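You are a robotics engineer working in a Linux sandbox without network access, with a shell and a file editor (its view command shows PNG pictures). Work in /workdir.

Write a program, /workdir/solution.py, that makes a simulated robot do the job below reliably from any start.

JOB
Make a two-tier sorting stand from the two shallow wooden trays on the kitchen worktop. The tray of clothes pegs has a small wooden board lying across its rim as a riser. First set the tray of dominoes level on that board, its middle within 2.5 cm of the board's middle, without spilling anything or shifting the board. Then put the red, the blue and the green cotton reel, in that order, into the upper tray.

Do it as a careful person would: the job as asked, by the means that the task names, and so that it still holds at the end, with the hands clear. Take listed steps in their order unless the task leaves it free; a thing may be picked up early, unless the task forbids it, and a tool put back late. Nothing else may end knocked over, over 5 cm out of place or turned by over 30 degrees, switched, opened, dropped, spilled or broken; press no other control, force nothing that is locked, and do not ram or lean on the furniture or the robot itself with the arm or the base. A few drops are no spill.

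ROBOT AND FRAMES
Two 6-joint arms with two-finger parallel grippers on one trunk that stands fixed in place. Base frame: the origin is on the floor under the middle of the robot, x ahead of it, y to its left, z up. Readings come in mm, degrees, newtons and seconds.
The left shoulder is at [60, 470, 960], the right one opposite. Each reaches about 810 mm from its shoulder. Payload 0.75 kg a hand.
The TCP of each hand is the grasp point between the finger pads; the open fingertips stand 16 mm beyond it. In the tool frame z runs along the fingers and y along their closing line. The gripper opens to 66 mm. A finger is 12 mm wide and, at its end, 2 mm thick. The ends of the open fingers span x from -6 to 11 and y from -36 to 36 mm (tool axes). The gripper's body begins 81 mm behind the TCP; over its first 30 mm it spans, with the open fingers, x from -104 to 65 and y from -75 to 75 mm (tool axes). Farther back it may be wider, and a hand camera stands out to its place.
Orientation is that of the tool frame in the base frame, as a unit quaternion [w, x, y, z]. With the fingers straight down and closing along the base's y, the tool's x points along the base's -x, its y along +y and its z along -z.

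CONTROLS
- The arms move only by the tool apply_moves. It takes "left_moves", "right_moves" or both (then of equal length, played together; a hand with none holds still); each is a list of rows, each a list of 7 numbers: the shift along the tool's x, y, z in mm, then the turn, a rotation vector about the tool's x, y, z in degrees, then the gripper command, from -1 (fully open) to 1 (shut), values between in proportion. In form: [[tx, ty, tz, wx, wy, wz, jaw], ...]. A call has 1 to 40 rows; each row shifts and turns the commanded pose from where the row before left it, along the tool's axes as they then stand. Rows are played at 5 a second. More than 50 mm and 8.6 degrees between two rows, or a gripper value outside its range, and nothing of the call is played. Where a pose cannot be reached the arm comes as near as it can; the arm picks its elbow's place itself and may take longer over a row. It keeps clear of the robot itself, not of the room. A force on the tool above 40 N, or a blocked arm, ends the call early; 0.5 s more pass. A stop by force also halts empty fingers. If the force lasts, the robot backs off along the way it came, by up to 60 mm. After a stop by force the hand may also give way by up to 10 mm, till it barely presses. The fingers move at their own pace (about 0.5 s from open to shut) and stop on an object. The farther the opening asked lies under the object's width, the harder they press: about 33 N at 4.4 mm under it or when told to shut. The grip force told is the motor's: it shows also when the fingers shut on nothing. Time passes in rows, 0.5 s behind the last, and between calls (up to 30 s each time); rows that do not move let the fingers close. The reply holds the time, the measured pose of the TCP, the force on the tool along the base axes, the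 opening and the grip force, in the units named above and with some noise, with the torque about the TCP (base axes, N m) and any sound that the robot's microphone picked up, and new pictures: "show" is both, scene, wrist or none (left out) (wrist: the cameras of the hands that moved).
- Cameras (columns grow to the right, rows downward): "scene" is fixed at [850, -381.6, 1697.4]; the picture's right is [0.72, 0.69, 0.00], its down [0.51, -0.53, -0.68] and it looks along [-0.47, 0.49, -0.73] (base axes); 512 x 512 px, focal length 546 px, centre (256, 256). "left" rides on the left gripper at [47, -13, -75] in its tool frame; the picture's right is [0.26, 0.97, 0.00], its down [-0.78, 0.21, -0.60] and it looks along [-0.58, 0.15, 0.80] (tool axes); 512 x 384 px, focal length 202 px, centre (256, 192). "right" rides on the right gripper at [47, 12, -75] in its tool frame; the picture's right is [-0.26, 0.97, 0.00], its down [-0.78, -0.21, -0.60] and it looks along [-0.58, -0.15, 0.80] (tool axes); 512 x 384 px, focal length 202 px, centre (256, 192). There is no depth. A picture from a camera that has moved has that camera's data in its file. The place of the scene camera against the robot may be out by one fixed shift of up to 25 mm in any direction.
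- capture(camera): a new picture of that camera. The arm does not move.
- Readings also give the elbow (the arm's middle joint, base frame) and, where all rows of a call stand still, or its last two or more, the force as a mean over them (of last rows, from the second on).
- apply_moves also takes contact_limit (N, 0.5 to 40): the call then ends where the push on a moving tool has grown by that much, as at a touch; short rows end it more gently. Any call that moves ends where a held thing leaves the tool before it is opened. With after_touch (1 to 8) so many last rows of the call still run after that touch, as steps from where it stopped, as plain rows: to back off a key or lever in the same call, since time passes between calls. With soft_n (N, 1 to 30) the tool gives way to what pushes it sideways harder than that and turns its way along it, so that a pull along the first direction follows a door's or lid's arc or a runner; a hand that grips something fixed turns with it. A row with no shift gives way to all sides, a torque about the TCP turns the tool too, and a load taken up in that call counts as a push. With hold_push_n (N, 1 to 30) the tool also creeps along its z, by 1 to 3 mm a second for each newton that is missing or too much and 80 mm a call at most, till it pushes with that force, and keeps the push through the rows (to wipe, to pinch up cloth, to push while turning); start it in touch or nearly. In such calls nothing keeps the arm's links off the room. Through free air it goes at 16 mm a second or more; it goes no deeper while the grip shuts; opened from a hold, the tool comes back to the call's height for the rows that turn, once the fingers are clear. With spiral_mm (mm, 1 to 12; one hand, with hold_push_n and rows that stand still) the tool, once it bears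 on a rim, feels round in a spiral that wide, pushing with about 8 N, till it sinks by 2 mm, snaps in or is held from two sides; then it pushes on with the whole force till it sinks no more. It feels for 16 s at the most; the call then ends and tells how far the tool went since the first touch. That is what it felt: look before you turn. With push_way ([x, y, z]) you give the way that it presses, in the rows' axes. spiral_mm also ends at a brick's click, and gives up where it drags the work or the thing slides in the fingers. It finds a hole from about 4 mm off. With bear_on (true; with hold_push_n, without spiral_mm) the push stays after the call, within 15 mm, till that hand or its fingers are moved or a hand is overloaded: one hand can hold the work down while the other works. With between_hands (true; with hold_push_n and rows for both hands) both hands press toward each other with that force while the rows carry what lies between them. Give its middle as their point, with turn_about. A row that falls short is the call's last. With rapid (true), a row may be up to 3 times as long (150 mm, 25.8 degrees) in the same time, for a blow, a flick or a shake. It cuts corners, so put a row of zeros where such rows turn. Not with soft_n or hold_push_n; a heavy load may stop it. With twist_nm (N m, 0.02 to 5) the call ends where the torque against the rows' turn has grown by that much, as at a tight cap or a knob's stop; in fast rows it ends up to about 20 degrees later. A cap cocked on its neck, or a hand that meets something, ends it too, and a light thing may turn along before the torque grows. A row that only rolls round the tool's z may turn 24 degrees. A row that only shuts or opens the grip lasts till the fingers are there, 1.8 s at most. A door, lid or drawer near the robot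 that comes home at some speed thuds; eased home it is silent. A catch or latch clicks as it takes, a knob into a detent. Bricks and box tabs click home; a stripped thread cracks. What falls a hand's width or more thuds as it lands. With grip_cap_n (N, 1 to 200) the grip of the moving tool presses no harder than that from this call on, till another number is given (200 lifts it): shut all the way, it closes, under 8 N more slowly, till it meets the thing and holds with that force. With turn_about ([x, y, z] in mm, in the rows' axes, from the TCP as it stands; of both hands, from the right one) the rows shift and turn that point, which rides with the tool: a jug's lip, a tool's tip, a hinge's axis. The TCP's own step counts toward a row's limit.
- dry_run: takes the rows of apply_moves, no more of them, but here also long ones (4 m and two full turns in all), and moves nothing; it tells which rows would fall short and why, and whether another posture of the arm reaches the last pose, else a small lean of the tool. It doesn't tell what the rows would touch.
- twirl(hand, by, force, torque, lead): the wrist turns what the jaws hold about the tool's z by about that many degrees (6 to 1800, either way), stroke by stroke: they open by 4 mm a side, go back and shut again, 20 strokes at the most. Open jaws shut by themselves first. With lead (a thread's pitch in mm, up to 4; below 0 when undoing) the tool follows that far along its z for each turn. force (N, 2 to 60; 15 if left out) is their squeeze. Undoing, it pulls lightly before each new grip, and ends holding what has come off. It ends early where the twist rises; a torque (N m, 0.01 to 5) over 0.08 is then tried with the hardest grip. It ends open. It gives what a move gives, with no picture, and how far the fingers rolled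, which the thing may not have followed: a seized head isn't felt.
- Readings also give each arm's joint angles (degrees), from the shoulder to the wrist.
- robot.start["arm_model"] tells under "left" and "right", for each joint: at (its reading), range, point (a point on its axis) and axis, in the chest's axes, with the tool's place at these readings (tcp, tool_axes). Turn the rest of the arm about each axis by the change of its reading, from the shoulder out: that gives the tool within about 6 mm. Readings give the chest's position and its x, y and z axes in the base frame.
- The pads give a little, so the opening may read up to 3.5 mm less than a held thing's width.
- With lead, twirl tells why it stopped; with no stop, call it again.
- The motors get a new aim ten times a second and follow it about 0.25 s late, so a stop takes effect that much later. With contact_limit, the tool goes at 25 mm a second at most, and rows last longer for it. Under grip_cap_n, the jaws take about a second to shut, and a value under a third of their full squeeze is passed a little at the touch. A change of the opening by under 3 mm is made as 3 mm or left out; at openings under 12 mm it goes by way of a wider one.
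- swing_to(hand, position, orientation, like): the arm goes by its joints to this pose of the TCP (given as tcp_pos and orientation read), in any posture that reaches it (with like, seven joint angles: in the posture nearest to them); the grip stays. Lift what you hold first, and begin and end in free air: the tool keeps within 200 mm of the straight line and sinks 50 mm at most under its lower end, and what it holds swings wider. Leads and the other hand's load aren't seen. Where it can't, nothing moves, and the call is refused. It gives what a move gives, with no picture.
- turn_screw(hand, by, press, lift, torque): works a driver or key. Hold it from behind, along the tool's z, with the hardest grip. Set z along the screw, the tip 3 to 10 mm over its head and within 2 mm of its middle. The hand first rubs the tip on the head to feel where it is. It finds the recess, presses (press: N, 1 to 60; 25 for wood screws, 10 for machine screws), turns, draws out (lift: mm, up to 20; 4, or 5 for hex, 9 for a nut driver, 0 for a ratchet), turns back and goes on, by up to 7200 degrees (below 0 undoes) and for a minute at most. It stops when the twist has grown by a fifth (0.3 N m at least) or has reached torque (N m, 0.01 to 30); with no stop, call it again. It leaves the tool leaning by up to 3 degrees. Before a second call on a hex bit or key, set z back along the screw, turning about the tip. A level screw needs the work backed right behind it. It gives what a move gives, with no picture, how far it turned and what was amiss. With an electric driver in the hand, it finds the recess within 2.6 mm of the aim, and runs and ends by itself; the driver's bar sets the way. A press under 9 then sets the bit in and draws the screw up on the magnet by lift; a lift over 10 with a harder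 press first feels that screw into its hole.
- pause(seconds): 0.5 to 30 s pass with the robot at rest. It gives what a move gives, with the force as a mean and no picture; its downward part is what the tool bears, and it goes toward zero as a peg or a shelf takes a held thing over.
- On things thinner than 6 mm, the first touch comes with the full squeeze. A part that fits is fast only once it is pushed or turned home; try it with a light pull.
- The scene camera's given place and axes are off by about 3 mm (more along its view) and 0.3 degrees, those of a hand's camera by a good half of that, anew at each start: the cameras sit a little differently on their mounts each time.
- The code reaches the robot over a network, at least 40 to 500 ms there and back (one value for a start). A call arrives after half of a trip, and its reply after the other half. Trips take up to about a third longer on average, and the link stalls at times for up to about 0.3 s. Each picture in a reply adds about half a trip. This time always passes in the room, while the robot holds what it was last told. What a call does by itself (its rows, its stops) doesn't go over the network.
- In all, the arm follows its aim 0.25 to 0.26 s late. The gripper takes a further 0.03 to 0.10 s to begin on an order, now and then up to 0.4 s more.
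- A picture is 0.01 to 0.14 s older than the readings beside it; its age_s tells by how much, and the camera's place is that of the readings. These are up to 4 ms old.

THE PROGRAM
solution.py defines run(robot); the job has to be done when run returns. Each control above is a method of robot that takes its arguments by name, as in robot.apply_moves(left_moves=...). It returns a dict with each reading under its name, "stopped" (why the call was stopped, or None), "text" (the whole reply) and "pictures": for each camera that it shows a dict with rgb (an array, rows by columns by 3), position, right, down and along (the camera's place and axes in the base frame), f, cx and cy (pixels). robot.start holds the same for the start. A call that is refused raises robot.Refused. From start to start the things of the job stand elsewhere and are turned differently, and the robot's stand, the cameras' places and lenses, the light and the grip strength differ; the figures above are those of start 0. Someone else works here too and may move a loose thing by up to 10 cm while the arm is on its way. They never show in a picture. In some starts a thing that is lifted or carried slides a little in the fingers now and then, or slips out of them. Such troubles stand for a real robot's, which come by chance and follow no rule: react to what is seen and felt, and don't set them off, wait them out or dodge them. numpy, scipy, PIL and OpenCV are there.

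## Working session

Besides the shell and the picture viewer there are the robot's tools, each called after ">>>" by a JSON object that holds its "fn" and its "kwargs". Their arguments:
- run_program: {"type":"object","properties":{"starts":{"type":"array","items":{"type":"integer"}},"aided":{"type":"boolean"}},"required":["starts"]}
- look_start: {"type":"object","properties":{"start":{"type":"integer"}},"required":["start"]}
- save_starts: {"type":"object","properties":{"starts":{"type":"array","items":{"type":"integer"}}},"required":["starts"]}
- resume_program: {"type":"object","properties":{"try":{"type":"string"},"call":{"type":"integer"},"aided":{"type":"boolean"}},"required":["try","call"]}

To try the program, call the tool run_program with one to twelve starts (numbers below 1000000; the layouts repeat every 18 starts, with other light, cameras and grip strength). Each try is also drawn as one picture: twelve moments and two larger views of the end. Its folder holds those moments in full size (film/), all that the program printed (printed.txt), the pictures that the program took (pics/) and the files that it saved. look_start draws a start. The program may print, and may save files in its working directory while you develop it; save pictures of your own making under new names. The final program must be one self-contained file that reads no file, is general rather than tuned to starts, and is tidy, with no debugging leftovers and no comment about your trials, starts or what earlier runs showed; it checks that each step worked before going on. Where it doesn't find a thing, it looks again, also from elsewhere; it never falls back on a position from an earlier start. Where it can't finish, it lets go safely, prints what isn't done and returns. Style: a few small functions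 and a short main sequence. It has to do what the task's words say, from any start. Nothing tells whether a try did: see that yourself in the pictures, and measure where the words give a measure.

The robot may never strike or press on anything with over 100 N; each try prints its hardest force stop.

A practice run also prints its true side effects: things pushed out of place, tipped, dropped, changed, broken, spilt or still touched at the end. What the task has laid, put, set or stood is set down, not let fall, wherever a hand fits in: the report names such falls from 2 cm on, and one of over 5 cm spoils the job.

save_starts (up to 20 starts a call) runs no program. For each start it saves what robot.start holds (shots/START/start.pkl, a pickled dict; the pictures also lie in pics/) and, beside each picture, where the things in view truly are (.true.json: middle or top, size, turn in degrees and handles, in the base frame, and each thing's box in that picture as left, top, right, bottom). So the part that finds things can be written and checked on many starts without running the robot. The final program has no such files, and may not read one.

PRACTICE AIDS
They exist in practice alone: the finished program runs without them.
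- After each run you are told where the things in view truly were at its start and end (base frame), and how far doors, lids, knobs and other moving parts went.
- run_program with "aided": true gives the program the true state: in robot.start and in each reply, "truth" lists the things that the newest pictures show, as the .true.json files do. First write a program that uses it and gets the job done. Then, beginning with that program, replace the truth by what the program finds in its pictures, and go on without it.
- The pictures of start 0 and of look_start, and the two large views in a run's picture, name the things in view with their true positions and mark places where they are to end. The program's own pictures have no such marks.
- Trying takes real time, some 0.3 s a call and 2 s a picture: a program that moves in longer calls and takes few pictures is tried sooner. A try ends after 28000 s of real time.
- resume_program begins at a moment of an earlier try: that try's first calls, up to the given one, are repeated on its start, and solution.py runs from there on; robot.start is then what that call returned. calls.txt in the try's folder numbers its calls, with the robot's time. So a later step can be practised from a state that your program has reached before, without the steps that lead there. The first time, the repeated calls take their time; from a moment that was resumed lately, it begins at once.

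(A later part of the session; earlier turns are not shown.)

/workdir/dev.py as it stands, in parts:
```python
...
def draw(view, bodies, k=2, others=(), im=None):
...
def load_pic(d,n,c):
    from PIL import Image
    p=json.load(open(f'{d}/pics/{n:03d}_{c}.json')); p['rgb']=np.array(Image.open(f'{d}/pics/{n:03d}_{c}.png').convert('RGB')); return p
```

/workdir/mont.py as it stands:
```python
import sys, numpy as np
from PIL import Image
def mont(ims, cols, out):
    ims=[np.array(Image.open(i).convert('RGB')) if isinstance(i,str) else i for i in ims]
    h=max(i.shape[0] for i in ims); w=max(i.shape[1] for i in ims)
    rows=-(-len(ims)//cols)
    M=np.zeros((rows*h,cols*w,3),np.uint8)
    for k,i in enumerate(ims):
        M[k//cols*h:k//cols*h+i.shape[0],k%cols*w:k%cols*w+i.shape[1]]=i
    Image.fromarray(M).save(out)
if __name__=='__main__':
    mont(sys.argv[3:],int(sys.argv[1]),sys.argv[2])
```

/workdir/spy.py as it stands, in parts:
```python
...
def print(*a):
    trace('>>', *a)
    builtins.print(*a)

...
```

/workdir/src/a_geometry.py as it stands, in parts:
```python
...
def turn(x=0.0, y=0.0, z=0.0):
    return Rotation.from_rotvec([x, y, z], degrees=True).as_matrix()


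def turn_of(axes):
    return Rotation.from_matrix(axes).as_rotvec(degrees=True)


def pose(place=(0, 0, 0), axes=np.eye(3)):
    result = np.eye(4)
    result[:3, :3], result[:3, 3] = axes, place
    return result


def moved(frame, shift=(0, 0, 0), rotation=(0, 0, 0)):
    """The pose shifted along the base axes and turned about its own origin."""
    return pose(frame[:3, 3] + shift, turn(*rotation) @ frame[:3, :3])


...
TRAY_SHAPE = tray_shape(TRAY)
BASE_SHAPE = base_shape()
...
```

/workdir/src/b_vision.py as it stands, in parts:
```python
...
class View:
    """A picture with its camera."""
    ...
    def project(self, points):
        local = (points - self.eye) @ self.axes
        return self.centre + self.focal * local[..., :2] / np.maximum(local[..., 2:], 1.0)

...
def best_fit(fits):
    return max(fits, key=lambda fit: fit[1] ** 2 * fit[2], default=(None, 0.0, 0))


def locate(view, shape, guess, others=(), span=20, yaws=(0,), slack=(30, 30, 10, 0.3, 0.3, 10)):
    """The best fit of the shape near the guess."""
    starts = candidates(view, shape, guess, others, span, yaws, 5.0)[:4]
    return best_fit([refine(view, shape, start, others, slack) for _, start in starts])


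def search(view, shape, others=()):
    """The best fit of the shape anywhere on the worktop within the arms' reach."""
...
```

>>> {"fn": "run_program", "kwargs": {"starts": [0,7,9,10], "aided": true}}

```text
start 0: the program ran to its end; ended at 142 s after 112 calls; force stops 0; side effects: none; picture: runs/008_start0/film.png
truly, at the start (base frame, mm): domino box middle [542.0, 239.0, 935.0], turned -90.0 degrees; bare bread board middle [520.0, 20.0, 973.0], turned -90.0 degrees; cotton reel middle [558.0, -225.0, 924.0], turned -59.0 degrees; cotton reel middle [467.0, -213.0, 924.0], turned 51.0 degrees; cotton reel middle [623.0, -176.0, 924.0], turned -45.0 degrees; clothes peg middle [414.0, -23.0, 916.0], turned -86.0 degrees; clothes peg middle [440.0, -25.0, 916.0], turned -86.0 degrees; clothes peg middle [469.0, -25.0, 916.0], turned -94.0 degrees; clothes peg middle [414.0, 62.0, 916.0], turned -95.0 degrees; clothes peg middle [500.0, -22.0, 916.0], turned -93.0 degrees; clothes peg middle [469.0, 63.0, 916.0], turned -96.0 degrees; peg box middle [520.0, 20.0, 935.0], turned -90.0 degrees; clothes peg middle [497.0, 65.0, 916.0], turned -96.0 degrees; clothes peg middle [580.0, -22.0, 916.0], turned -94.0 degrees; 0-4 domino middle [451.0, 184.0, 914.0], turned -90.0 degrees; clothes peg middle [612.0, -21.0, 916.0], turned -88.0 degrees
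truly, at the end (base frame, mm): domino box middle [519.0, 21.0, 1011.0], turned -91.0 degrees; bare bread board middle [520.0, 20.0, 973.0], turned -90.0 degrees; cotton reel middle [521.0, 12.0, 1013.0], turned -17.0 degrees; cotton reel middle [465.0, -301.0, 924.0], turned 52.0 degrees; cotton reel middle [491.0, -32.0, 1008.0], turned 90.0 degrees
truly, parts that move: kitchen scale tare button slides from 0 (shut) to 2 (open) mm: -0 at the start, -0 to -0 on the way, -0 at the end
stacked True

start 7: the program ran to its end; ended at 140 s after 108 calls; force stops 0; side effects: none; picture: runs/008_start7/film.png
truly, at the start (base frame, mm): domino box middle [349.0, 184.0, 935.0], turned -90.0 degrees; bare bread board middle [370.0, -30.0, 973.0], turned -90.0 degrees; cotton reel middle [409.0, -175.0, 924.0], turned 168.0 degrees; cotton reel middle [332.0, -273.0, 924.0], turned 76.0 degrees; cotton reel middle [463.0, -193.0, 924.0], turned 107.0 degrees; 0-4 domino middle [258.0, 129.0, 914.0], turned -90.0 degrees; 1-4 domino middle [292.0, 128.0, 914.0], turned -90.0 degrees; clothes peg middle [264.0, -73.0, 916.0], turned -86.0 degrees; clothes peg middle [290.0, -75.0, 916.0], turned -86.0 degrees; 2-5 domino middle [328.0, 127.0, 914.0], turned -90.0 degrees; clothes peg middle [319.0, -75.0, 916.0], turned -94.0 degrees; clothes peg middle [264.0, 12.0, 916.0], turned -95.0 degrees; clothes peg middle [292.0, 12.0, 916.0], turned -85.0 degrees; 0-2 domino middle [258.0, 185.0, 914.0], turned -90.0 degrees; 1-2 domino middle [294.0, 184.0, 914.0], turned -90.0 degrees; clothes peg middle [319.0, 13.0, 916.0], turned -96.0 degrees
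truly, at the end (base frame, mm): domino box middle [370.0, -29.0, 1011.0], turned -91.0 degrees; bare bread board middle [370.0, -30.0, 973.0], turned -90.0 degrees; cotton reel middle [406.0, 28.0, 1013.0], turned -179.0 degrees; cotton reel middle [342.0, 31.0, 1013.0], turned 109.0 degrees; cotton reel middle [406.0, -30.0, 1013.0], turned 116.0 degrees; mug middle [571.0, -424.0, 948.0], turned -170.0 degrees; water jug middle [587.0, 404.0, 985.0], turned -10.0 degrees; 1-4 domino middle [312.0, -85.0, 990.0], turned -91.0 degrees; 0-4 domino middle [278.0, -84.0, 990.0], turned -91.0 degrees; 2-5 domino middle [348.0, -87.0, 990.0], turned -91.0 degrees; batter jug middle [578.0, 672.0, 965.0], turned 20.0 degrees; 4-4 domino middle [384.0, -86.0, 990.0], turned -91.0 degrees; kitchen scale tare button middle [564.0, -235.0, 924.0], slid to -0.0 (shut 0.0, open 2.0); 0-0 domino middle [420.0, -86.0, 990.0], turned -91.0 degrees
truly, parts that move: kitchen scale tare button slides from 0 (shut) to 2 (open) mm: -0 at the start, -0 to -0 on the way, -0 at the end
stacked True

start 9: the program ran to its end; ended at 154 s after 124 calls; force stops 0; side effects: none; picture: runs/008_start9/film.png
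truly, at the start (base frame, mm): domino box middle [399.0, 206.0, 935.0], turned -90.0 degrees; bare bread board middle [370.0, -30.0, 973.0], turned -90.0 degrees; cotton reel middle [416.0, -179.0, 924.0], turned 162.0 degrees; cotton reel middle [454.0, -273.0, 924.0], turned -127.0 degrees; cotton reel middle [365.0, -200.0, 924.0], turned -20.0 degrees; clothes peg middle [264.0, -73.0, 916.0], turned -86.0 degrees; clothes peg middle [290.0, -75.0, 916.0], turned -86.0 degrees; clothes peg middle [264.0, 12.0, 916.0], turned -95.0 degrees; clothes peg middle [292.0, 12.0, 916.0], turned -85.0 degrees; clothes peg middle [319.0, -75.0, 916.0], turned -94.0 degrees; 0-4 domino middle [308.0, 151.0, 914.0], turned -90.0 degrees; clothes peg middle [319.0, 13.0, 916.0], turned -96.0 degrees; 1-4 domino middle [342.0, 150.0, 914.0], turned -90.0 degrees; 2-5 domino middle [378.0, 149.0, 914.0], turned -90.0 degrees; peg box middle [370.0, -30.0, 935.0], turned -90.0 degrees; 0-2 domino middle [308.0, 207.0, 914.0], turned -90.0 degrees
truly, at the end (base frame, mm): domino box middle [370.0, -29.0, 1011.0], turned -91.0 degrees; bare bread board middle [370.0, -30.0, 973.0], turned -90.0 degrees; cotton reel middle [402.0, 20.0, 1009.0], turned 110.0 degrees; cotton reel middle [329.0, 24.0, 1013.0], turned -92.0 degrees; cotton reel middle [399.0, -29.0, 1013.0], turned -15.0 degrees; mug middle [571.0, -423.0, 948.0], turned -170.0 degrees; water jug middle [586.0, 404.0, 985.0], turned -10.0 degrees; 1-4 domino middle [312.0, -86.0, 990.0], turned -91.0 degrees; 0-4 domino middle [278.0, -85.0, 990.0], turned -91.0 degrees; batter jug middle [578.0, 672.0, 965.0], turned 20.0 degrees; 2-5 domino middle [348.0, -87.0, 990.0], turned -91.0 degrees; 4-4 domino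 middle [384.0, -87.0, 990.0], turned -91.0 degrees; kitchen scale tare button middle [564.0, -235.0, 924.0], slid to -0.0 (shut 0.0, open 2.0); 0-0 domino middle [420.0, -86.0, 990.0], turned -91.0 degrees
truly, parts that move: kitchen scale tare button slides from 0 (shut) to 2 (open) mm: -0 at the start, -0 to -0 on the way, -0 at the end
stacked True

start 10: the program ran to its end; ended at 196 s after 125 calls; force stops 0; side effects: none; picture: runs/008_start10/film.png
truly, at the start (base frame, mm): domino box middle [334.0, 373.0, 935.0], turned -90.0 degrees; bare bread board middle [370.0, -30.0, 973.0], turned -90.0 degrees; cotton reel middle [443.0, -241.0, 924.0], turned 125.0 degrees; cotton reel middle [400.0, -366.0, 924.0], turned -106.0 degrees; cotton reel middle [288.0, -311.0, 924.0], turned 132.0 degrees; 1-6 domino middle [313.0, 429.0, 914.0], turned -90.0 degrees; 0-6 domino middle [279.0, 429.0, 914.0], turned -90.0 degrees; 3-3 domino middle [349.0, 428.0, 914.0], turned -90.0 degrees; 0-0 domino middle [243.0, 428.0, 914.0], turned -90.0 degrees; 4-6 domino middle [385.0, 429.0, 914.0], turned -90.0 degrees; 2-3 domino middle [314.0, 372.0, 914.0], turned -90.0 degrees; 1-2 domino middle [279.0, 373.0, 914.0], turned -90.0 degrees; 3-5 domino middle [350.0, 373.0, 914.0], turned -90.0 degrees; 0-2 domino middle [243.0, 374.0, 914.0], turned -90.0 degrees; 5-6 domino middle [386.0, 373.0, 914.0], turned -90.0 degrees; 2-5 domino middle [313.0, 316.0, 914.0], turned -90.0 degrees
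truly, at the end (base frame, mm): domino box middle [367.0, -20.0, 1011.0], turned -92.0 degrees; cotton reel middle [406.0, 41.0, 1013.0], turned 162.0 degrees; cotton reel middle [331.0, 43.0, 1013.0], turned -55.0 degrees; cotton reel middle [408.0, -19.0, 1013.0], turned 158.0 degrees; mug middle [571.0, -423.0, 948.0], turned -170.0 degrees; water jug middle [586.0, 404.0, 985.0], turned -10.0 degrees; teaspoon middle [560.0, -300.0, 909.0], turned -170.0 degrees; batter jug middle [578.0, 672.0, 965.0], turned 20.0 degrees; 1-4 domino middle [307.0, -75.0, 990.0], turned -92.0 degrees; 2-5 domino middle [343.0, -78.0, 990.0], turned -92.0 degrees; 0-4 domino middle [273.0, -73.0, 990.0], turned -92.0 degrees; 4-4 domino middle [379.0, -78.0, 990.0], turned -92.0 degrees
truly, parts that move: kitchen scale tare button slides from 0 (shut) to 2 (open) mm: -0 at the start, -0 to -0 on the way, -0 at the end; top baking drawer slides from 0 (shut) to 420 (open) mm: 0 at the start, 0 to 0 on the way, 0 at the end
stacked True
```

```bash
cd /workdir; sed -n '/stacked/,$p' runs/008_start0/trace.txt | cut -c1-175; for s in 7 9 10; do echo == $s; grep -E '^(reel|close|in tray|align|placed|put)|TEXT' runs/008_start$s/trace.txt | cut -c1-160; done
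```

```text
>> stacked True
 #41 60s r [ 423 -139 1150] z [ 20  21 -50] F [-12 -12 -10] op 65.9 0  [ 558 -225  924] [ 467 -213  924] [ 623 -176  924]
 #42 capture right 
align right 0.79 189 5 offset [-10.5  16.9   9.6] skew [-3.4 -1.7 -0.5]
 #43 62s r [ 520 -239 1105] z [ 32  12 -46] F [16  9  8] op 48.1 0  [ 558 -225  924] [ 467 -213  924] [ 623 -176  924]
 #44 64s r [ 514 -248 1004] z [ 34  13 -44] F [3 2 6] op 48.1 0  [ 558 -225  924] [ 467 -213  924] [ 623 -176  924]
 #45 65s r [ 515 -247  982] z [ 33  13 -45] F [-9 -5  0] op 48.1 0  [ 558 -225  924] [ 467 -213  924] [ 623 -176  924]
 #46 66s r [ 516 -247  984] z [ 33  12 -45] F [-13  -8  -4] op 48.1 0  [ 558 -225  924] [ 467 -213  924] [ 623 -176  924]
 #47 capture right 
close red [ 553.5 -194.   909.7] [ 3.9 13.6  0. ] 0.94
 #48 68s r [ 542 -223  956] z [ 33  12 -45] F [-13  -8  -1] op 48.1 0  [ 558 -225  924] [ 467 -213  924] [ 623 -176  924]
 #49 69s r [ 545 -220  957] z [ 33  13 -45] F [-10  -5   1] op 48.1 0  [ 558 -225  924] [ 467 -213  924] [ 623 -176  924]
 #50 capture right 
closer red [ 555.3 -195.2  909.7] [ 1.9 -1.2  0. ] 0.88
 #51 71s r [ 563 -210  927] z [ 33  13 -45] F [-15  -8   1] op 48.1 0  [ 558 -225  924] [ 467 -213  924] [ 623 -176  924]
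 #52 capture right 
 #53 72s r [ 564 -210  928] z [ 33  13 -45] F [-15  -8   1] op 25.2 33  [ 557 -222  925] [ 467 -213  924] [ 623 -176  924]
 #54 capture right 
put [ 515.    39.6 1027.9]
 #55 75s r [ 571 -208 1099] z [ 32  12 -46] F [ -7  -4 -10] op 25.2 33  [ 561 -215 1096]t2 [ 467 -213  924] [ 623 -176  924]
 #56 76s r [ 566 -208 1114] z [ 33  13 -45] F [12  6  2] op 25.2 33  [ 556 -216 1111]t1 [ 467 -213  924] [ 623 -176  924]
 #57 78s r [ 494   -7 1137] z [ 28  25 -43] F [-15 -17 -12] op 25.2 33  [ 485  -17 1142]t3 [ 467 -213  924] [ 623 -176  924]
 #58 80s r [ 497   -5 1114] z [ 27  24 -45] F [-19 -22 -14] op 25.2 32  [ 488  -16 1111] [ 467 -213  924] [ 623 -176  924]
 #59 80s r [ 508    5 1101] z [ 27  24 -45] F [-6 -9 -3] op 25.2 33  [ 501   -3 1099] [ 467 -213  924] [ 623 -176  924]
 #60 81s r [ 510    7 1088] z [ 26  23 -45] F [-6 -5  0] op 25.2 33  [ 505    1 1088] [ 467 -213  924] [ 623 -176  924]
 #61 82s r [ 512    8 1086] z [ 27  23 -45] F [-4 -5  1] op 25.2 33  [ 506    2 1087] [ 467 -213  924] [ 623 -176  924]
 #62 capture right 
 #63 84s r [ 525   22 1014] z [ 27  24 -45] F [20 22 11] op 25.2 33  [ 518   11 1013] [ 467 -213  924] [ 623 -176  924]
 #64 86s r [ 524   21 1016] z [ 27  24 -45] F [-17 -20 -10] op 25.2 33  [ 517   10 1014]t1 [ 467 -213  924] [ 623 -176  924]
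 #65 87s r [ 525   22 1026] z [ 27  24 -45] F [-24 -26 -11] op 25.2 33  [ 518   11 1024]t1 [ 467 -213  924] [ 623 -176  924]
 #66 88s r [ 525   22 1027] z [ 27  24 -44] F [ -9 -10  -1] op 48.3 0  [ 521   12 1013] [ 467 -213  924] [ 623 -176  924]
 #67 90s r [ 498   -8 1067] z [ 27  23 -45] F [19 20  6] op 48.3 0  [ 521   12 1013] [ 467 -213  924] [ 623 -176  924]
 #68 91s r [ 493  -14 1084] z [ 27  24 -45] F [21 23 10] op 48.3 0  [ 521   12 1013] [ 467 -213  924] [ 623 -176  924]
 #69 capture right 
in tray red [513.1  36.4 998.9] [ -1.9  -3.2 -29. ] 0.81
 #70 93s r [ 489  -18 1135] z [ 28  25 -43] F [-21 -22 -16] op 48.3 0  [ 521   12 1013] [ 467 -213  924] [ 623 -176  924]
 #71 94s r [ 493  -14 1117] z [ 27  24 -45] F [-21 -24 -17] op 48.3 0  [ 521   12 1013] [ 467 -213  924] [ 623 -176  924]
 #72 96s r [ 437 -232 1113] z [ 28  14 -48] F [13 10  6] op 48.3 0  [ 521   12 1013] [ 467 -213  924] [ 623 -176  924]
 #73 98s r [ 426 -240 1003] z [ 29  14 -47] F [2 0 7] op 48.3 0  [ 521   12 1013] [ 467 -213  924] [ 623 -176  924]
 #74 98s r [ 428 -238  984] z [ 28  13 -48] F [-11  -9  -1] op 48.3 0  [ 521   12 1013] [ 467 -213  924] [ 623 -176  924]
 #75 100s r [ 433 -233  991] z [ 28  14 -48] F [-13  -7  -4] op 48.3 0  [ 521   12 1013] [ 467 -213  924] [ 623 -176  924]
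 #76 capture right 
close blue [ 462.9 -185.8  909.7] [5.1 9.  0. ] 0.95
 #77 101s r [ 455 -215  957] z [ 28  14 -48] F [-12  -9   0] op 48.3 0  [ 521   12 1013] [ 466 -273  924] [ 623 -176  924]
 #78 102s r [ 458 -213  958] z [ 28  14 -48] F [-11  -7   0] op 48.3 0  [ 521   12 1013] [ 465 -301  924] [ 623 -176  924]
 #79 capture right 
closer blue [ 465.8 -279.6  909.7] [  2.8 -93.8   0. ] 0.79
 #80 104s r [ 472 -203  929] z [ 28  14 -48] F [-12 -10   0] op 48.3 0  [ 521   12 1013] [ 465 -301  924] [ 623 -176  924]
 #81 capture right 
 #82 106s r [ 474 -202  929] z [ 28  14 -48] F [-10  -9  -2] op 0.0 26  [ 521   12 1013] [ 465 -301  924] [ 623 -176  924]
 #83 capture right 
 #84 108s r [ 474 -202  930] z [ 29  14 -48] F [-8 -5  0] op 48.1 0  [ 521   12 1013] [ 465 -301  924] [ 623 -176  924]
 #85 109s r [ 442 -222  983] z [ 28  14 -48] F [14  9  0] op 48.1 0  [ 521   12 1013] [ 465 -301  924] [ 623 -176  924]
 #86 111s r [ 443 -221 1113] z [ 28  13 -48] F [-4 -1 -9] op 48.1 0  [ 521   12 1013] [ 465 -301  924] [ 623 -176  924]
 #87 113s r [ 584 -194 1123] z [ 30  12 -47] F [-25 -13 -16] op 48.1 0  [ 521   12 1013] [ 465 -301  924] [ 623 -176  924]
 #88 115s r [ 588 -194  985] z [ 29  12 -48] F [12  7  4] op 48.1 0  [ 521   12 1013] [ 465 -301  924] [ 623 -176  924]
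 #89 116s r [ 587 -196  984] z [ 29  11 -48] F [-5 -2 -5] op 48.1 0  [ 521   12 1013] [ 465 -301  924] [ 623 -176  924]
 #90 117s r [ 588 -196  985] z [ 29  11 -48] F [ 6  3 -1] op 48.1 0  [ 521   12 1013] [ 465 -301  924] [ 623 -176  924]
 #91 capture right 
close green [ 618.5 -148.4  909.7] [3.3 9.4 0. ] 0.93
 #92 119s r [ 608 -177  973] z [ 30  12 -47] F [-19 -12  -3] op 48.1 0  [ 521   12 1013] [ 465 -301  924] [ 623 -176  924]
 #93 120s r [ 612 -174  958] z [ 30  12 -48] F [-21 -14  -4] op 48.1 0  [ 521   12 1013] [ 465 -301  924] [ 623 -176  924]
 #94 capture right 
closer green [ 618.7 -148.3  909.7] [ 0.2  0.1 -0. ] 0.84
 #95 122s r [ 627 -165  927] z [ 29  12 -48] F [-21 -13  -2] op 48.1 0  [ 521   12 1013] [ 465 -301  924] [ 623 -176  924]
 #96 122s r [ 631 -164  930] z [ 29  11 -48] F [-24 -13  -3] op 48.1 0  [ 521   12 1013] [ 465 -301  924] [ 623 -176  924]
 #97 capture right 
 #98 124s r [ 631 -164  930] z [ 29  12 -48] F [-5 -3  2] op 24.8 34  [ 521   12 1013] [ 465 -301  924] [ 622 -175  924]
 #99 capture right 
put [ 460.3    4.6 1027.9]
 #100 127s r [ 606 -177 1122] z [ 30  12 -47] F [-10  -6  -4] op 24.8 33  [ 521   12 1013] [ 465 -301  924] [ 597 -184 1125]t2
 #101 130s r [ 444  -39 1113] z [  3  31 -48] F [-15 -13  -9] op 24.8 33  [ 521   12 1013] [ 465 -301  924] [ 441  -52 1114]t4
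 #102 131s r [ 468  -12 1078] z [  4  31 -48] F [-22 -20 -12] op 24.8 33  [ 521   12 1013] [ 465 -301  924] [ 467  -27 1079]t4
 #103 capture right 
 #104 133s r [ 471  -10 1012] z [  4  31 -48] F [21 18 12] op 24.8 33  [ 521   12 1013] [ 465 -301  924] [ 472  -23 1013]t2
 #105 134s r [ 471  -10 1012] z [  4  31 -48] F [18 16  4] op 24.8 34  [ 521   12 1013] [ 465 -301  924] [ 472  -24 1013]t2
 #106 135s r [ 470  -14 1012] z [  3  30 -49] F [ -7  -5 -10] op 24.8 33  [ 521   12 1013] [ 465 -301  924] [ 470  -28 1014]t2
 #107 137s r [ 470  -14 1014] z [  4  30 -48] F [ 6  4 -1] op 47.7 0  [ 521   12 1013] [ 465 -301  924] [ 477  -30 1012]t19
 #108 138s r [ 474  -54 1071] z [  3  30 -49] F [-3 -2 -9] op 47.7 0  [ 521   12 1013] [ 465 -301  924] [ 491  -32 1008]t90
 #109 capture right 
in tray green [468.7  -6.2 998.9] [  8.4 -10.8 -29. ] 0.13
 #110 140s r [ 466  -59 1114] z [  4  31 -48] F [ -8  -6 -10] op 47.7 0  [ 521   12 1013] [ 465 -301  924] [ 491  -32 1008]t90
 #111 142s r [ 286 -469 1167] z [ -1   0 -57] F [10  0 10] op 47.7 0  [ 521   12 1013] [ 465 -301  924] [ 491  -32 1008]t90
 #112 capture scene 
== 7
reel red [ 409.6 -162.3  911.9] 1.00
reel blue [ 332.7 -260.7  911.9] 0.50
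reel green [ 464.1 -179.9  911.9] 0.33
align left 0.99 207 1 offset [-0.9 10.2  6.6] skew [0.8 0.8 2.5]
placed 1.2380313973678372
align right 0.89 236 5 offset [2.4 8.1 9.9] skew [-0.3  0.5 -1.3]
close red [ 411.  -165.5  911.9] [ 1.4 -3.2  0. ] 0.97
closer red [ 412.3 -165.2  911.9] [1.3 0.3 0. ] 0.85
put [ 409.2   36.8 1030.3]
in tray red [ 407.1   39.1 1001.3] [ -2.1   2.3 -29. ] 0.98
close blue [ 334.5 -262.3  911.9] [ 1.7 -1.5  0. ] 1.00
closer blue [ 334.2 -262.6  911.9] [-0.3 -0.3  0. ] 0.96
put [ 337.2   37.7 1030.3]
in tray blue [ 341.9   42.7 1001.3] [  4.7   5.  -29. ] 0.93
close green [ 465.7 -182.9  911.9] [ 1.6 -3.1  0. ] 0.69
closer green [ 465.7 -183.4  911.9] [ 0.1 -0.5 -0. ] 0.75
put [ 408.5  -17.2 1030.3]
in tray green [ 407.   -17.7 1001.3] [ -1.5  -0.5 -29. ] 0.97
== 9
reel red [ 429.8 -176.8  913.3] 1.00
reel blue [ 467.9 -271.3  913.3] 0.66
reel green [ 378.8 -197.7  913.3] 0.89
align left 0.94 188 3 offset [17.6 -2.5  9.3] skew [-3.1 -1.7 -2.4]
placed 1.0593872319098951
align right 0.87 224 5 offset [23.9  2.4  8. ] skew [3.4 2.2 2.2]
close red [ 447.2 -176.6  913.3] [17.5  0.2  0. ] 0.97
close red [ 446.9 -163.2  913.3] [-0.4 13.4  0. ] 0.95
closer red [ 443.7 -167.4  913.3] [-3.1 -4.2  0. ] 0.72
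put [ 423.3   26.8 1031.6]
in tray red [ 427.3   20.9 1002.6] [  3.9  -5.9 -29. ] 0.43
close blue [ 478.5 -272.1  913.3] [10.6 -0.7  0. ] 0.98
closer blue [ 480.8 -272.1  913.3] [ 2.3 -0.1  0. ] 1.00
put [ 351.3   27.8 1031.7]
in tray blue [ 349.9   29.9 1002.7] [ -1.4   2.1 -29. ] 0.88
close green [ 315.6 -210.9  913.3] [-63.2 -13.1  -0. ] 0.29
close green [ 318.6 -213.1  913.3] [ 3.  -2.3  0. ] 0.89
closer green [ 321.4 -213.3  913.3] [ 2.8 -0.2  0. ] 0.93
put [ 422.6  -27.2 1031.6]
in tray green [ 420.8  -23.3 1002.6] [ -1.8   3.8 -29. ] 0.93
== 10
reel red [ 453.9 -222.5  903.4] 0.91
reel blue [ 412.2 -346.7  903.4] 0.93
reel green [ 298.9 -292.   903.4] 0.56
align left 0.82 179 5 offset [ 4.7 -2.9  5.5] skew [ 0.6 -1.  -0.8]
      TEXT stopped in row 5 (left hand): the force on the tool changed by as much as was asked; the commanded pose now lies on the row's line, as far along as t
placed 402.84200558308504
align left 0.86 183 5 offset [ 8.  10.8  1.4] skew [ 4.2  0.1 -0.9]
placed 8.021288930966332
align right 0.90 234 5 offset [13.7 25.4 -1.7] skew [-0.1 -1.4 -2.3]
close red [ 451.9 -220.1  903.4] [-2.   2.4  0. ] 1.00
closer red [ 452.2 -220.8  903.4] [ 0.3 -0.7  0. ] 1.00
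put [ 417.6   49.7 1021.2]
in tray red [418.4  56.9 992.2] [  0.8   7.2 -29. ] 0.84
close blue [ 408.8 -341.9  903.4] [-3.3  4.8  0. ] 1.00
closer blue [ 408.5 -342.5  903.4] [-0.3 -0.6  0. ] 0.99
put [ 345.7   52.4 1021.2]
in tray blue [345.5  59.8 992.2] [ -0.1   7.4 -29. ] 0.91
close green [ 296.5 -289.8  903.4] [-2.4  2.2  0. ] 0.42
closer green [ 297.2 -290.6  903.4] [ 0.7 -0.8 -0. ] 0.70
put [ 415.6   -4.3 1021.2]
in tray green [420.   -1.8 992.2] [  4.5   2.5 -29. ] 0.68
```

```bash
cd /workdir && sed -n '/stacked/,/in tray red/p' runs/008_start9/trace.txt | cut -c1-130; echo; sed -n '1,/stacked/p' runs/008_start10/trace.txt | grep -v capture | cut -c1-150
```

```text
>> stacked True
 #36 52s r [ 329 -148 1207] z [  6   8 -56] F [-5 -6 -6] op 65.9 0  [ 416 -179  924] [ 454 -273  924] [ 365 -200  924]
 #37 capture right 
align right 0.87 224 5 offset [23.9  2.4  8. ] skew [3.4 2.2 2.2]
 #38 57s r [ 382 -204 1108] z [ 16  25 -49] F [12  9  6] op 47.9 0  [ 416 -179  924] [ 454 -273  924] [ 365 -200  924]
 #39 59s r [ 380 -213 1013] z [ 18  26 -48] F [1 0 6] op 47.9 0  [ 416 -179  924] [ 454 -273  924] [ 365 -200  924]
 #40 60s r [ 382 -209  997] z [ 17  26 -48] F [ 0 -2  4] op 47.9 0  [ 416 -179  924] [ 454 -273  924] [ 314 -214  924]
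 #41 capture right 
close red [ 447.2 -176.6  913.3] [17.5  0.2  0. ] 0.97
 #42 62s r [ 386 -207 1099] z [ 16  25 -49] F [ 0 -1 -8] op 47.9 0  [ 416 -179  924] [ 454 -273  924] [ 296 -219  924]
 #43 63s r [ 384 -208 1116] z [ 17  26 -48] F [ 2  0 -8] op 47.9 0  [ 416 -179  924] [ 454 -273  924] [ 296 -219  924]
 #44 65s r [ 417 -211 1128] z [ -3  28 -50] F [-16  -5 -10] op 47.9 0  [ 416 -179  924] [ 454 -273  924] [ 296 -219  924]
 #45 67s r [ 423 -212 1006] z [ -3  26 -51] F [3 1 6] op 47.9 0  [ 416 -179  924] [ 454 -273  924] [ 296 -219  924]
 #46 68s r [ 423 -211 1002] z [ -2  26 -51] F [3 0 7] op 47.9 0  [ 416 -179  924] [ 454 -273  924] [ 296 -219  924]
 #47 capture right 
close red [ 446.9 -163.2  913.3] [-0.4 13.4  0. ] 0.95
 #48 69s r [ 422 -181  966] z [ -3  26 -51] F [2 0 6] op 47.9 0  [ 416 -179  924] [ 454 -273  924] [ 296 -219  924]
 #49 capture right 
closer red [ 443.7 -167.4  913.3] [-3.1 -4.2  0. ] 0.72
 #50 71s r [ 424 -165  933] z [ -3  26 -51] F [ 1 -1  5] op 47.9 0  [ 416 -179  924] [ 454 -273  924] [ 296 -219  924]
 #51 capture right 
 #52 72s r [ 424 -165  933] z [ -3  26 -51] F [4 1 8] op 24.1 33  [ 421 -180  924] [ 454 -273  924] [ 296 -219  924]
 #53 capture right 
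put [ 423.3   26.8 1031.6]
 #54 75s r [ 424 -164 1105] z [ -4  26 -51] F [-10  -6 -10] op 24.1 33  [ 425 -178 1095]t1 [ 454 -273  924] [ 296 -219  924]
 #55 77s r [ 384    4 1120] z [ 13  23 -51] F [-15 -21 -14] op 24.1 33  [ 378   -6 1113]t6 [ 454 -273  924] [ 296 -219  924]
 #56 78s r [ 397   25 1088] z [ 12  24 -51] F [2 4 8] op 24.1 33  [ 391   14 1080]t5 [ 454 -273  924] [ 296 -219  924]
 #57 79s r [ 400   24 1080] z [ 12  24 -51] F [-10 -13  -6] op 24.1 33  [ 395   14 1073]t5 [ 454 -273  924] [ 296 -219  924]
 #58 capture right 
 #59 81s r [ 402   26 1022] z [ 12  23 -51] F [14 18 12] op 24.1 33  [ 395   15 1014]t5 [ 454 -273  924] [ 296 -219  924]
 #60 82s r [ 401   25 1021] z [ 12  24 -51] F [15 20 12] op 24.1 33  [ 395   14 1014]t5 [ 454 -273  924] [ 296 -219  924]
 #61 84s r [ 401   24 1022] z [ 12  23 -51] F [13 16  8] op 24.1 33  [ 394   14 1014]t5 [ 454 -273  924] [ 296 -219  924]
 #62 85s r [ 399   23 1021] z [ 12  23 -51] F [4 4 1] op 48.2 0  [ 403   18 1011]t27 [ 454 -273  924] [ 296 -219  924]
 #63 86s r [ 383    1 1073] z [ 11  22 -52] F [ 0 -1 -8] op 48.2 0  [ 402   20 1009]t30 [ 454 -273  924] [ 296 -219  924]
 #64 88s r [ 382   -3 1093] z [ 12  23 -51] F [ 8  9 -1] op 48.2 0  [ 402   20 1009]t30 [ 454 -273  924] [ 296 -219  924]
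 #65 capture right 
in tray red [ 427.3   20.9 1002.6] [  3.9  -5.9 -29. ] 0.43

 #1 1s l [ 286  470 1166] z [ -1   0 -57] F [10  0  9] op 66.0 0  TRAY [334 373 935] yaw 0 tilt 0
 #2 2s r [ 286 -470 1165] z [ -1   0 -57] F [11  1  8] op 66.0 0  [ 443 -241  924] [ 400 -366  924] [ 288 -311  924]
   fit 0.92 200
   fit 0.72 254
reel red [ 453.9 -222.5  903.4] 0.91
reel blue [ 412.2 -346.7  903.4] 0.93
reel green [ 298.9 -292.   903.4] 0.56
 #5 8s l [ 255  431 1153] z [  0   0 -57] F [ 9  0 12] op 40.0 0  TRAY [334 373 935] yaw 0 tilt 0
   fit 0.73 257
   fit 0.92 200
follow base [380.7 -10.7 903.3] tray [342.2 390.7 906.1] [ 0.  -0.1 -0. ]
align left 0.82 179 5 offset [ 4.7 -2.9  5.5] skew [ 0.6 -1.  -0.8]
 #8 13s l [ 297  490 1114] z [ 23   0 -52] F [10 -1 10] op 40.0 0  TRAY [334 373 935] yaw 0 tilt 0
 #9 14s l [ 298  490 1007] z [ 24   1 -52] F [2 2 7] op 40.0 0  TRAY [334 373 935] yaw 0 tilt 0
 #10 16s l [ 300  490 1003] z [ 24   1 -52] F [0 2 8] op 40.0 0  TRAY [334 373 935] yaw 0 tilt 0
   fit 0.73 256
   fit 0.92 200
follow base [380.6 -10.3 903.3] tray [342.  390.6 906.2] [ 0.  -0.1  0.1]
 #12 20s l [317 489 981] z [ 25   0 -51] F [ 4  0 -3] op 40.0 0 stopped in row 5 (left hand): the force on the tool changed by as much as was asked; t
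      TEXT stopped in row 5 (left hand): the force on the tool changed by as much as was asked; the commanded pose now lies on the row's line, as far 
 #13 21s l [317 489 982] z [ 25   0 -51] F [ 4 -1 -1] op 40.0 0  TRAY [335 373 935] yaw 0 tilt 0
 #14 23s l [ 278  489 1040] z [ 24   0 -52] F [  2   1 -10] op 40.0 0  TRAY [335 373 935] yaw 0 tilt 0
 #15 25s l [ 274  488 1115] z [ 25   0 -51] F [ -7   0 -12] op 40.0 0  TRAY [335 373 935] yaw 0 tilt 0
 #16 26s l [ 279  471 1166] z [  0   0 -57] F [-10   2 -14] op 40.0 0  TRAY [335 373 935] yaw 0 tilt 0
   fit 0.72 254
   fit 0.91 197
follow base [380.8 -10.4 903.3] tray [342.7 390.7 906.2] [ 0.1 -0.1  0.1]
placed 402.84200558308504
 #18 29s l [ 258  434 1147] z [ -2   1 -57] F [10  0 11] op 40.0 0  TRAY [335 373 935] yaw 0 tilt 0
   fit 0.72 255
   fit 0.91 198
follow base [380.8 -10.4 903.2] tray [342.7 390.5 906.2] [ 0.1 -0.1  0.1]
align left 0.86 183 5 offset [ 8.  10.8  1.4] skew [ 4.2  0.1 -0.9]
 #21 34s l [ 294  474 1115] z [ 24   4 -52] F [ 8 -2 11] op 40.0 0  TRAY [335 373 935] yaw 0 tilt 0
 #22 35s l [ 295  475 1009] z [ 25   4 -52] F [ 4 -2  8] op 40.0 0  TRAY [335 373 935] yaw 0 tilt 0
   fit 0.68 239
   fit 0.92 199
follow base [380.8 -10.3 903.2] tray [342.6 390.3 906.2] [ 0.1 -0.1  0.3]
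 #24 41s l [327 478 945] z [ 25   5 -51] F [ 0  1 10] op 40.0 0  TRAY [335 373 935] yaw 0 tilt 0
 #25 42s l [325 477 939] z [ 24   4 -52] F [-6  1 -2] op 40.0 0  TRAY [335 373 935] yaw 0 tilt 0
 #26 44s l [324 476 939] z [ 24   4 -52] F [-10   0  -6] op 40.0 0  TRAY [335 373 935] yaw 0 tilt 0
 #27 45s l [324 475 940] z [ 24   4 -52] F [-4 -1  0] op 6.7 33  TRAY [339 379 935] yaw 3 tilt 0
 #28 48s l [321 467 940] z [ 22  -2 -53] F [ -1  -2 -15] op 7.6 33  TRAY [342 370 937] yaw 5 tilt 0
 #29 49s l [324 465 948] z [ 24  -2 -52] F [  3  -1 -19] op 7.6 33  TRAY [345 369 946] yaw 6 tilt 2
 #30 50s l [326 465 975] z [ 24  -2 -52] F [  2   0 -18] op 7.8 34  TRAY [347 368 972] yaw 6 tilt 2
   fit 0.70 236
   fit 0.89 194
follow base [380.8 -10.4 903.2] tray [357.6 385.5 940.4] [-0.7 -2.   4.6]
 #32 53s l [ 324  462 1049] z [ 22  -3 -53] F [  2   1 -17] op 7.7 33  TRAY [ 337  362 1042] yaw 1 tilt 0
   fit 0.65 219
   fit 0.90 196
follow base [380.8 -10.2 903.2] tray [ 345.6  379.3 1013.9] [-0.2 -0.7  0.9]
 #34 62s l [ 360   73 1044] z [ 23  -3 -52] F [-11  21 -16] op 7.7 33  TRAY [ 367  -21 1029] yaw -1 tilt 4
   fit 0.47 116
 #36 63s l [ 361   70 1035] z [ 22  -4 -53] F [ 2 -4  3] op 7.7 33  TRAY [ 368  -24 1023] yaw 0 tilt 4
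 #37 65s l [ 360   71 1025] z [ 22  -4 -53] F [  5 -10   5] op 7.4 33  TRAY [ 368  -24 1015] yaw 0 tilt 3
 #38 66s l [ 360   73 1025] z [ 22  -3 -53] F [-5  6 -9] op 7.3 34  TRAY [ 367  -21 1014] yaw 0 tilt 2
   fit 0.57 143
 #40 69s l [ 362   76 1022] z [ 22   2 -53] F [-10  20 -11] op 6.7 33  TRAY [ 366  -17 1011] yaw -1 tilt 0
 #41 70s l [ 362   74 1022] z [ 23   2 -53] F [-10  22  -4] op 6.7 33  TRAY [ 367  -19 1011] yaw -2 tilt 0
 #42 71s l [ 362   73 1022] z [ 23   2 -53] F [ 3  1 14] op 6.7 33  TRAY [ 367  -20 1011] yaw -2 tilt 0
 #43 73s l [ 358   69 1015] z [ 22   2 -53] F [ 0 -3  7] op 29.8 0  TRAY [ 367  -20 1011] yaw -2 tilt 0
 #44 75s l [ 332   68 1061] z [ 21   4 -53] F [-1  3 -9] op 29.8 0  TRAY [ 367  -20 1011] yaw -2 tilt 0
 #45 76s l [ 330   70 1085] z [ 22   2 -53] F [ 0  2 -9] op 29.8 0  TRAY [ 367  -20 1011] yaw -2 tilt 0
 #46 77s l [ 328   74 1131] z [ 23   1 -53] F [ -9  21 -15] op 29.8 0  TRAY [ 367  -20 1011] yaw -2 tilt 0
 #47 79s l [ 330   70 1121] z [ 23   1 -53] F [-1  3  1] op 29.8 0  TRAY [ 367  -20 1011] yaw -2 tilt 0
 #48 81s l [ 286  469 1166] z [ -1   0 -57] F [12 -1  9] op 29.8 0  TRAY [ 367  -20 1011] yaw -2 tilt 0
   fit 0.71 185
   fit 0.95 38
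follow base None tray [377.6  -2.9 979.2] [-0.  -0.  -2.2]
placed 8.021288930966332
>> stacked True
```

```bash
cd /workdir && ls runs/008_start0/pics | grep png | tr '\n' ' '; cat runs/008_start0/calls.txt | sed -n '45,50p' | cut -c1-200
```

```text
000_left.png 000_right.png 000_scene.png 003_scene.png 004_scene.png 006_scene.png 007_left.png 013_scene.png 023_scene.png 026_scene.png 030_scene.png 034_scene.png 046_scene.png 048_right.png 054_right.png 058_right.png 060_right.png 062_right.png 072_right.png 081_right.png 089_right.png 093_right.png 095_right.png 097_right.png 107_right.png 111_right.png 114_right.png 116_right.png 121_right.png 128_right.png 132_scene.png 45 65.0 s apply_moves
46 66.0 s apply_moves
47 66.1 s capture
48 67.8 s apply_moves
49 69.1 s apply_moves
50 69.2 s capture
```

```bash
cd /workdir && ls runs/008_start10/pics | grep png | tr '\n' ' '; d=runs/008_start0/pics; python3 mont.py 3 dbg/m.png $d/048_right.png $d/054_right.png $d/058_right.png $d/062_right.png $d/072_right.png $d/081_right.png $d/093_right.png $d/121_right.png $d/128_right.png
```

```text
000_left.png 000_right.png 000_scene.png 003_scene.png 004_scene.png 006_scene.png 007_left.png 012_scene.png 019_scene.png 021_scene.png 022_left.png 026_scene.png 036_scene.png 038_scene.png 041_scene.png 045_scene.png 057_scene.png 059_right.png 065_right.png 069_right.png 071_right.png 074_right.png 080_right.png 086_right.png 093_right.png 097_right.png 099_right.png 102_right.png 108_right.png 115_right.png 122_right.png 125_right.png 128_right.png 130_right.png 136_right.png 144_right.png 147_scene.png 
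```

View /workdir/dbg/m.png

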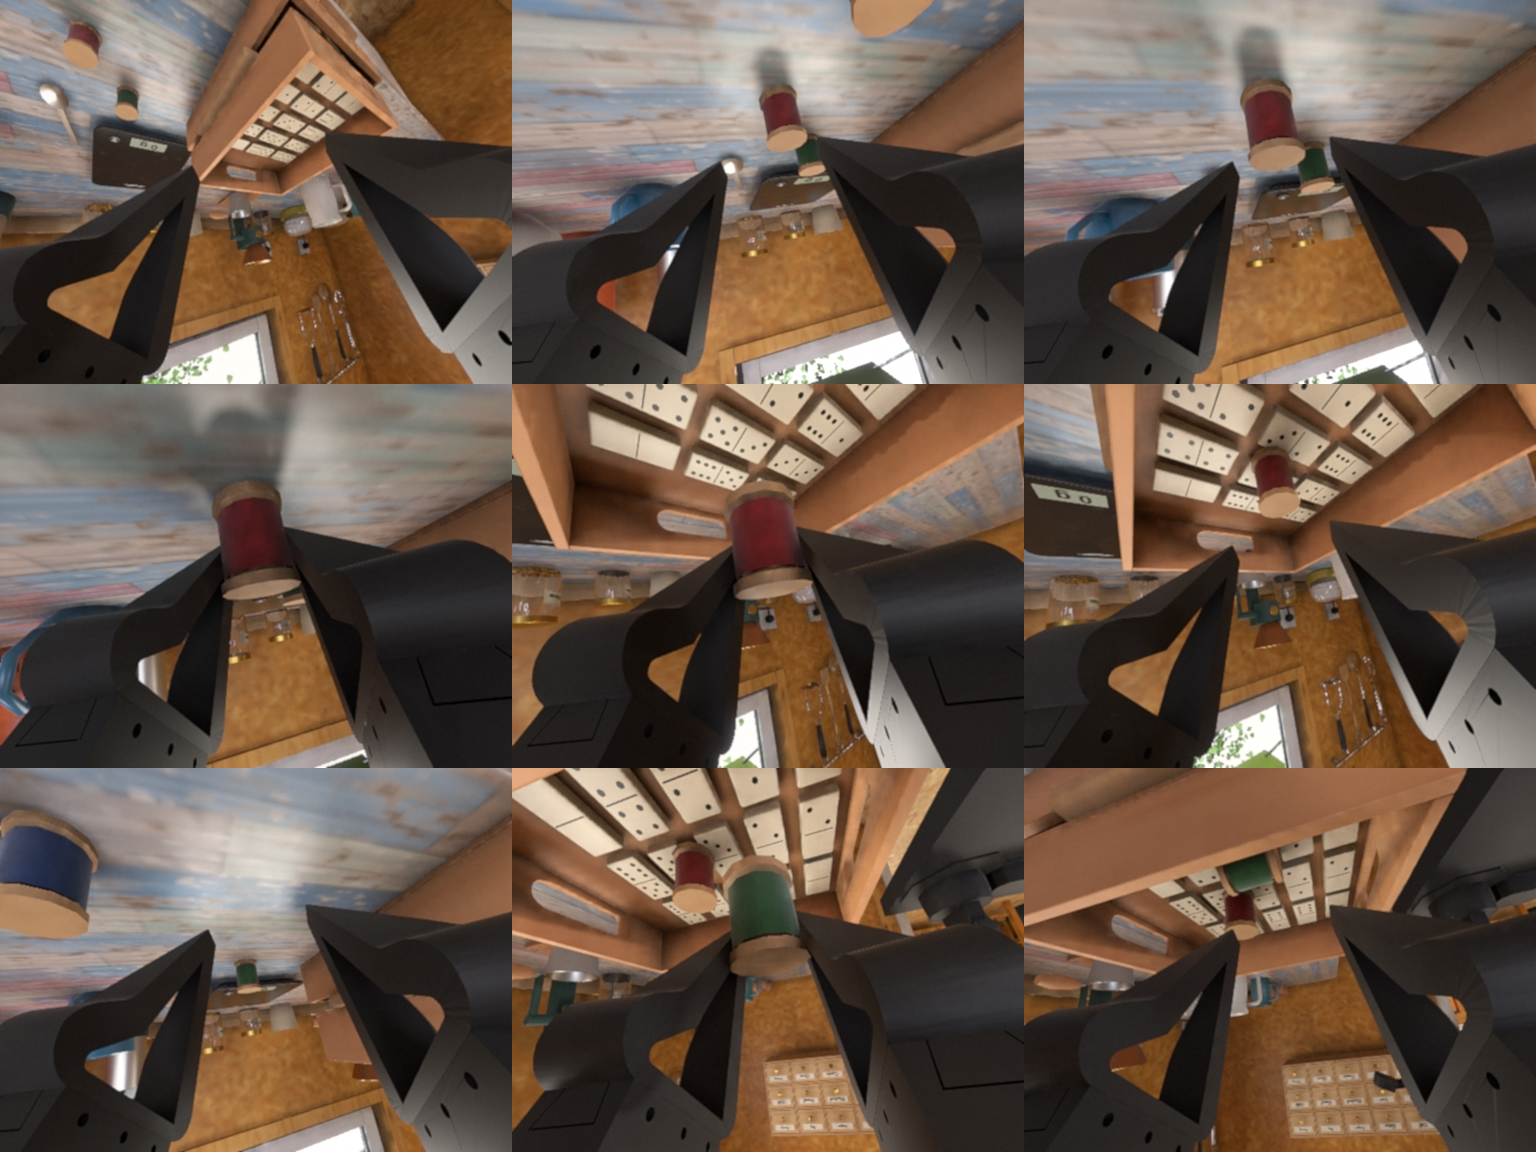

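```bash
cd /workdir && cat > t9.py <<'EOF'
from dev import *
d='runs/008_start10'
v=View(load_pic(d,6,'scene'))
B=search(v,BASE_SHAPE); D=search(v,TRAY_SHAPE,[(BASE_SHAPE,B[0])])
print(B[0][:3,3],B[1:],D[0][:3,3],D[1:])
a=draw(v,[(BASE_SHAPE,B[0]),(TRAY_SHAPE,D[0])],k=3)
c=v.project(np.array([B[0][:3,3],D[0][:3,3]])).mean(0)*3
x,y=int(c[0]),int(c[1]); a=a[max(0,y-380):y+380,max(0,x-480):x+480]
out=[a]
Dt=pose([334,373,905]); Bt=pose([370,-30,905])
for n in (7,22):
    w=View(load_pic(d,n,'left'))
    tcp=w.eye
    fits=[]
    for tilt in ([0, 0], [3, 0], [-3, 0], [0, 3], [0, -3]):
        guess = pose(tcp, turn(*tilt)) @ moved(Dt, -tcp)
        f=locate(w, TRAY_SHAPE, guess, [(BASE_SHAPE,Bt)], 35, (-6, -3, 0, 3, 6), (20, 20, 15, 3, 3, 5)); fits.append(f)
        print(n,f[0][:3,3]-Dt[:3,3],turn_of(f[0][:3,:3]),'%.2f'%f[1],f[2])
    out.append(draw(w,[(TRAY_SHAPE,best_fit(fits)[0])],k=2)[:560])
mont(out[:2],2,'dbg/m.png')
EOF
python3 t9.py
```

```text
[380.6 -10.9 903.5] (np.float64(0.926605504587156), 202) [342.3 391.  905.9] (np.float64(0.7308781869688386), 258)
7 [ 0.8 22.  -4.2] [ 1.1 -1.1 -1. ] 0.80 174
7 [ 0.3 23.3 -3.4] [ 3.5 -0.6 -0.8] 0.82 178
7 [-0.1  9.3  1.5] [-2.8 -0.6 -1.1] 0.50 107
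7 [-1.3 22.1 -6.2] [ 0.5  0.9 -0.8] 0.82 178
7 [ 1.6 21.4 -3.4] [ 0.6 -1.9 -1.1] 0.78 170
22 [ 1.1 21.5 -4.4] [ 1.3 -1.  -1.1] 0.83 177
22 [ 0.5 22.8 -3.6] [ 3.7 -0.5 -1. ] 0.86 183
22 [ 1.4 19.3 -3.8] [-2.4 -1.3 -1.3] 0.74 156
22 [-0.8 21.6 -6.4] [ 0.6  0.7 -0.9] 0.84 178
22 [ 1.8 21.1 -3.9] [ 0.9 -1.7 -1.1] 0.83 176
```

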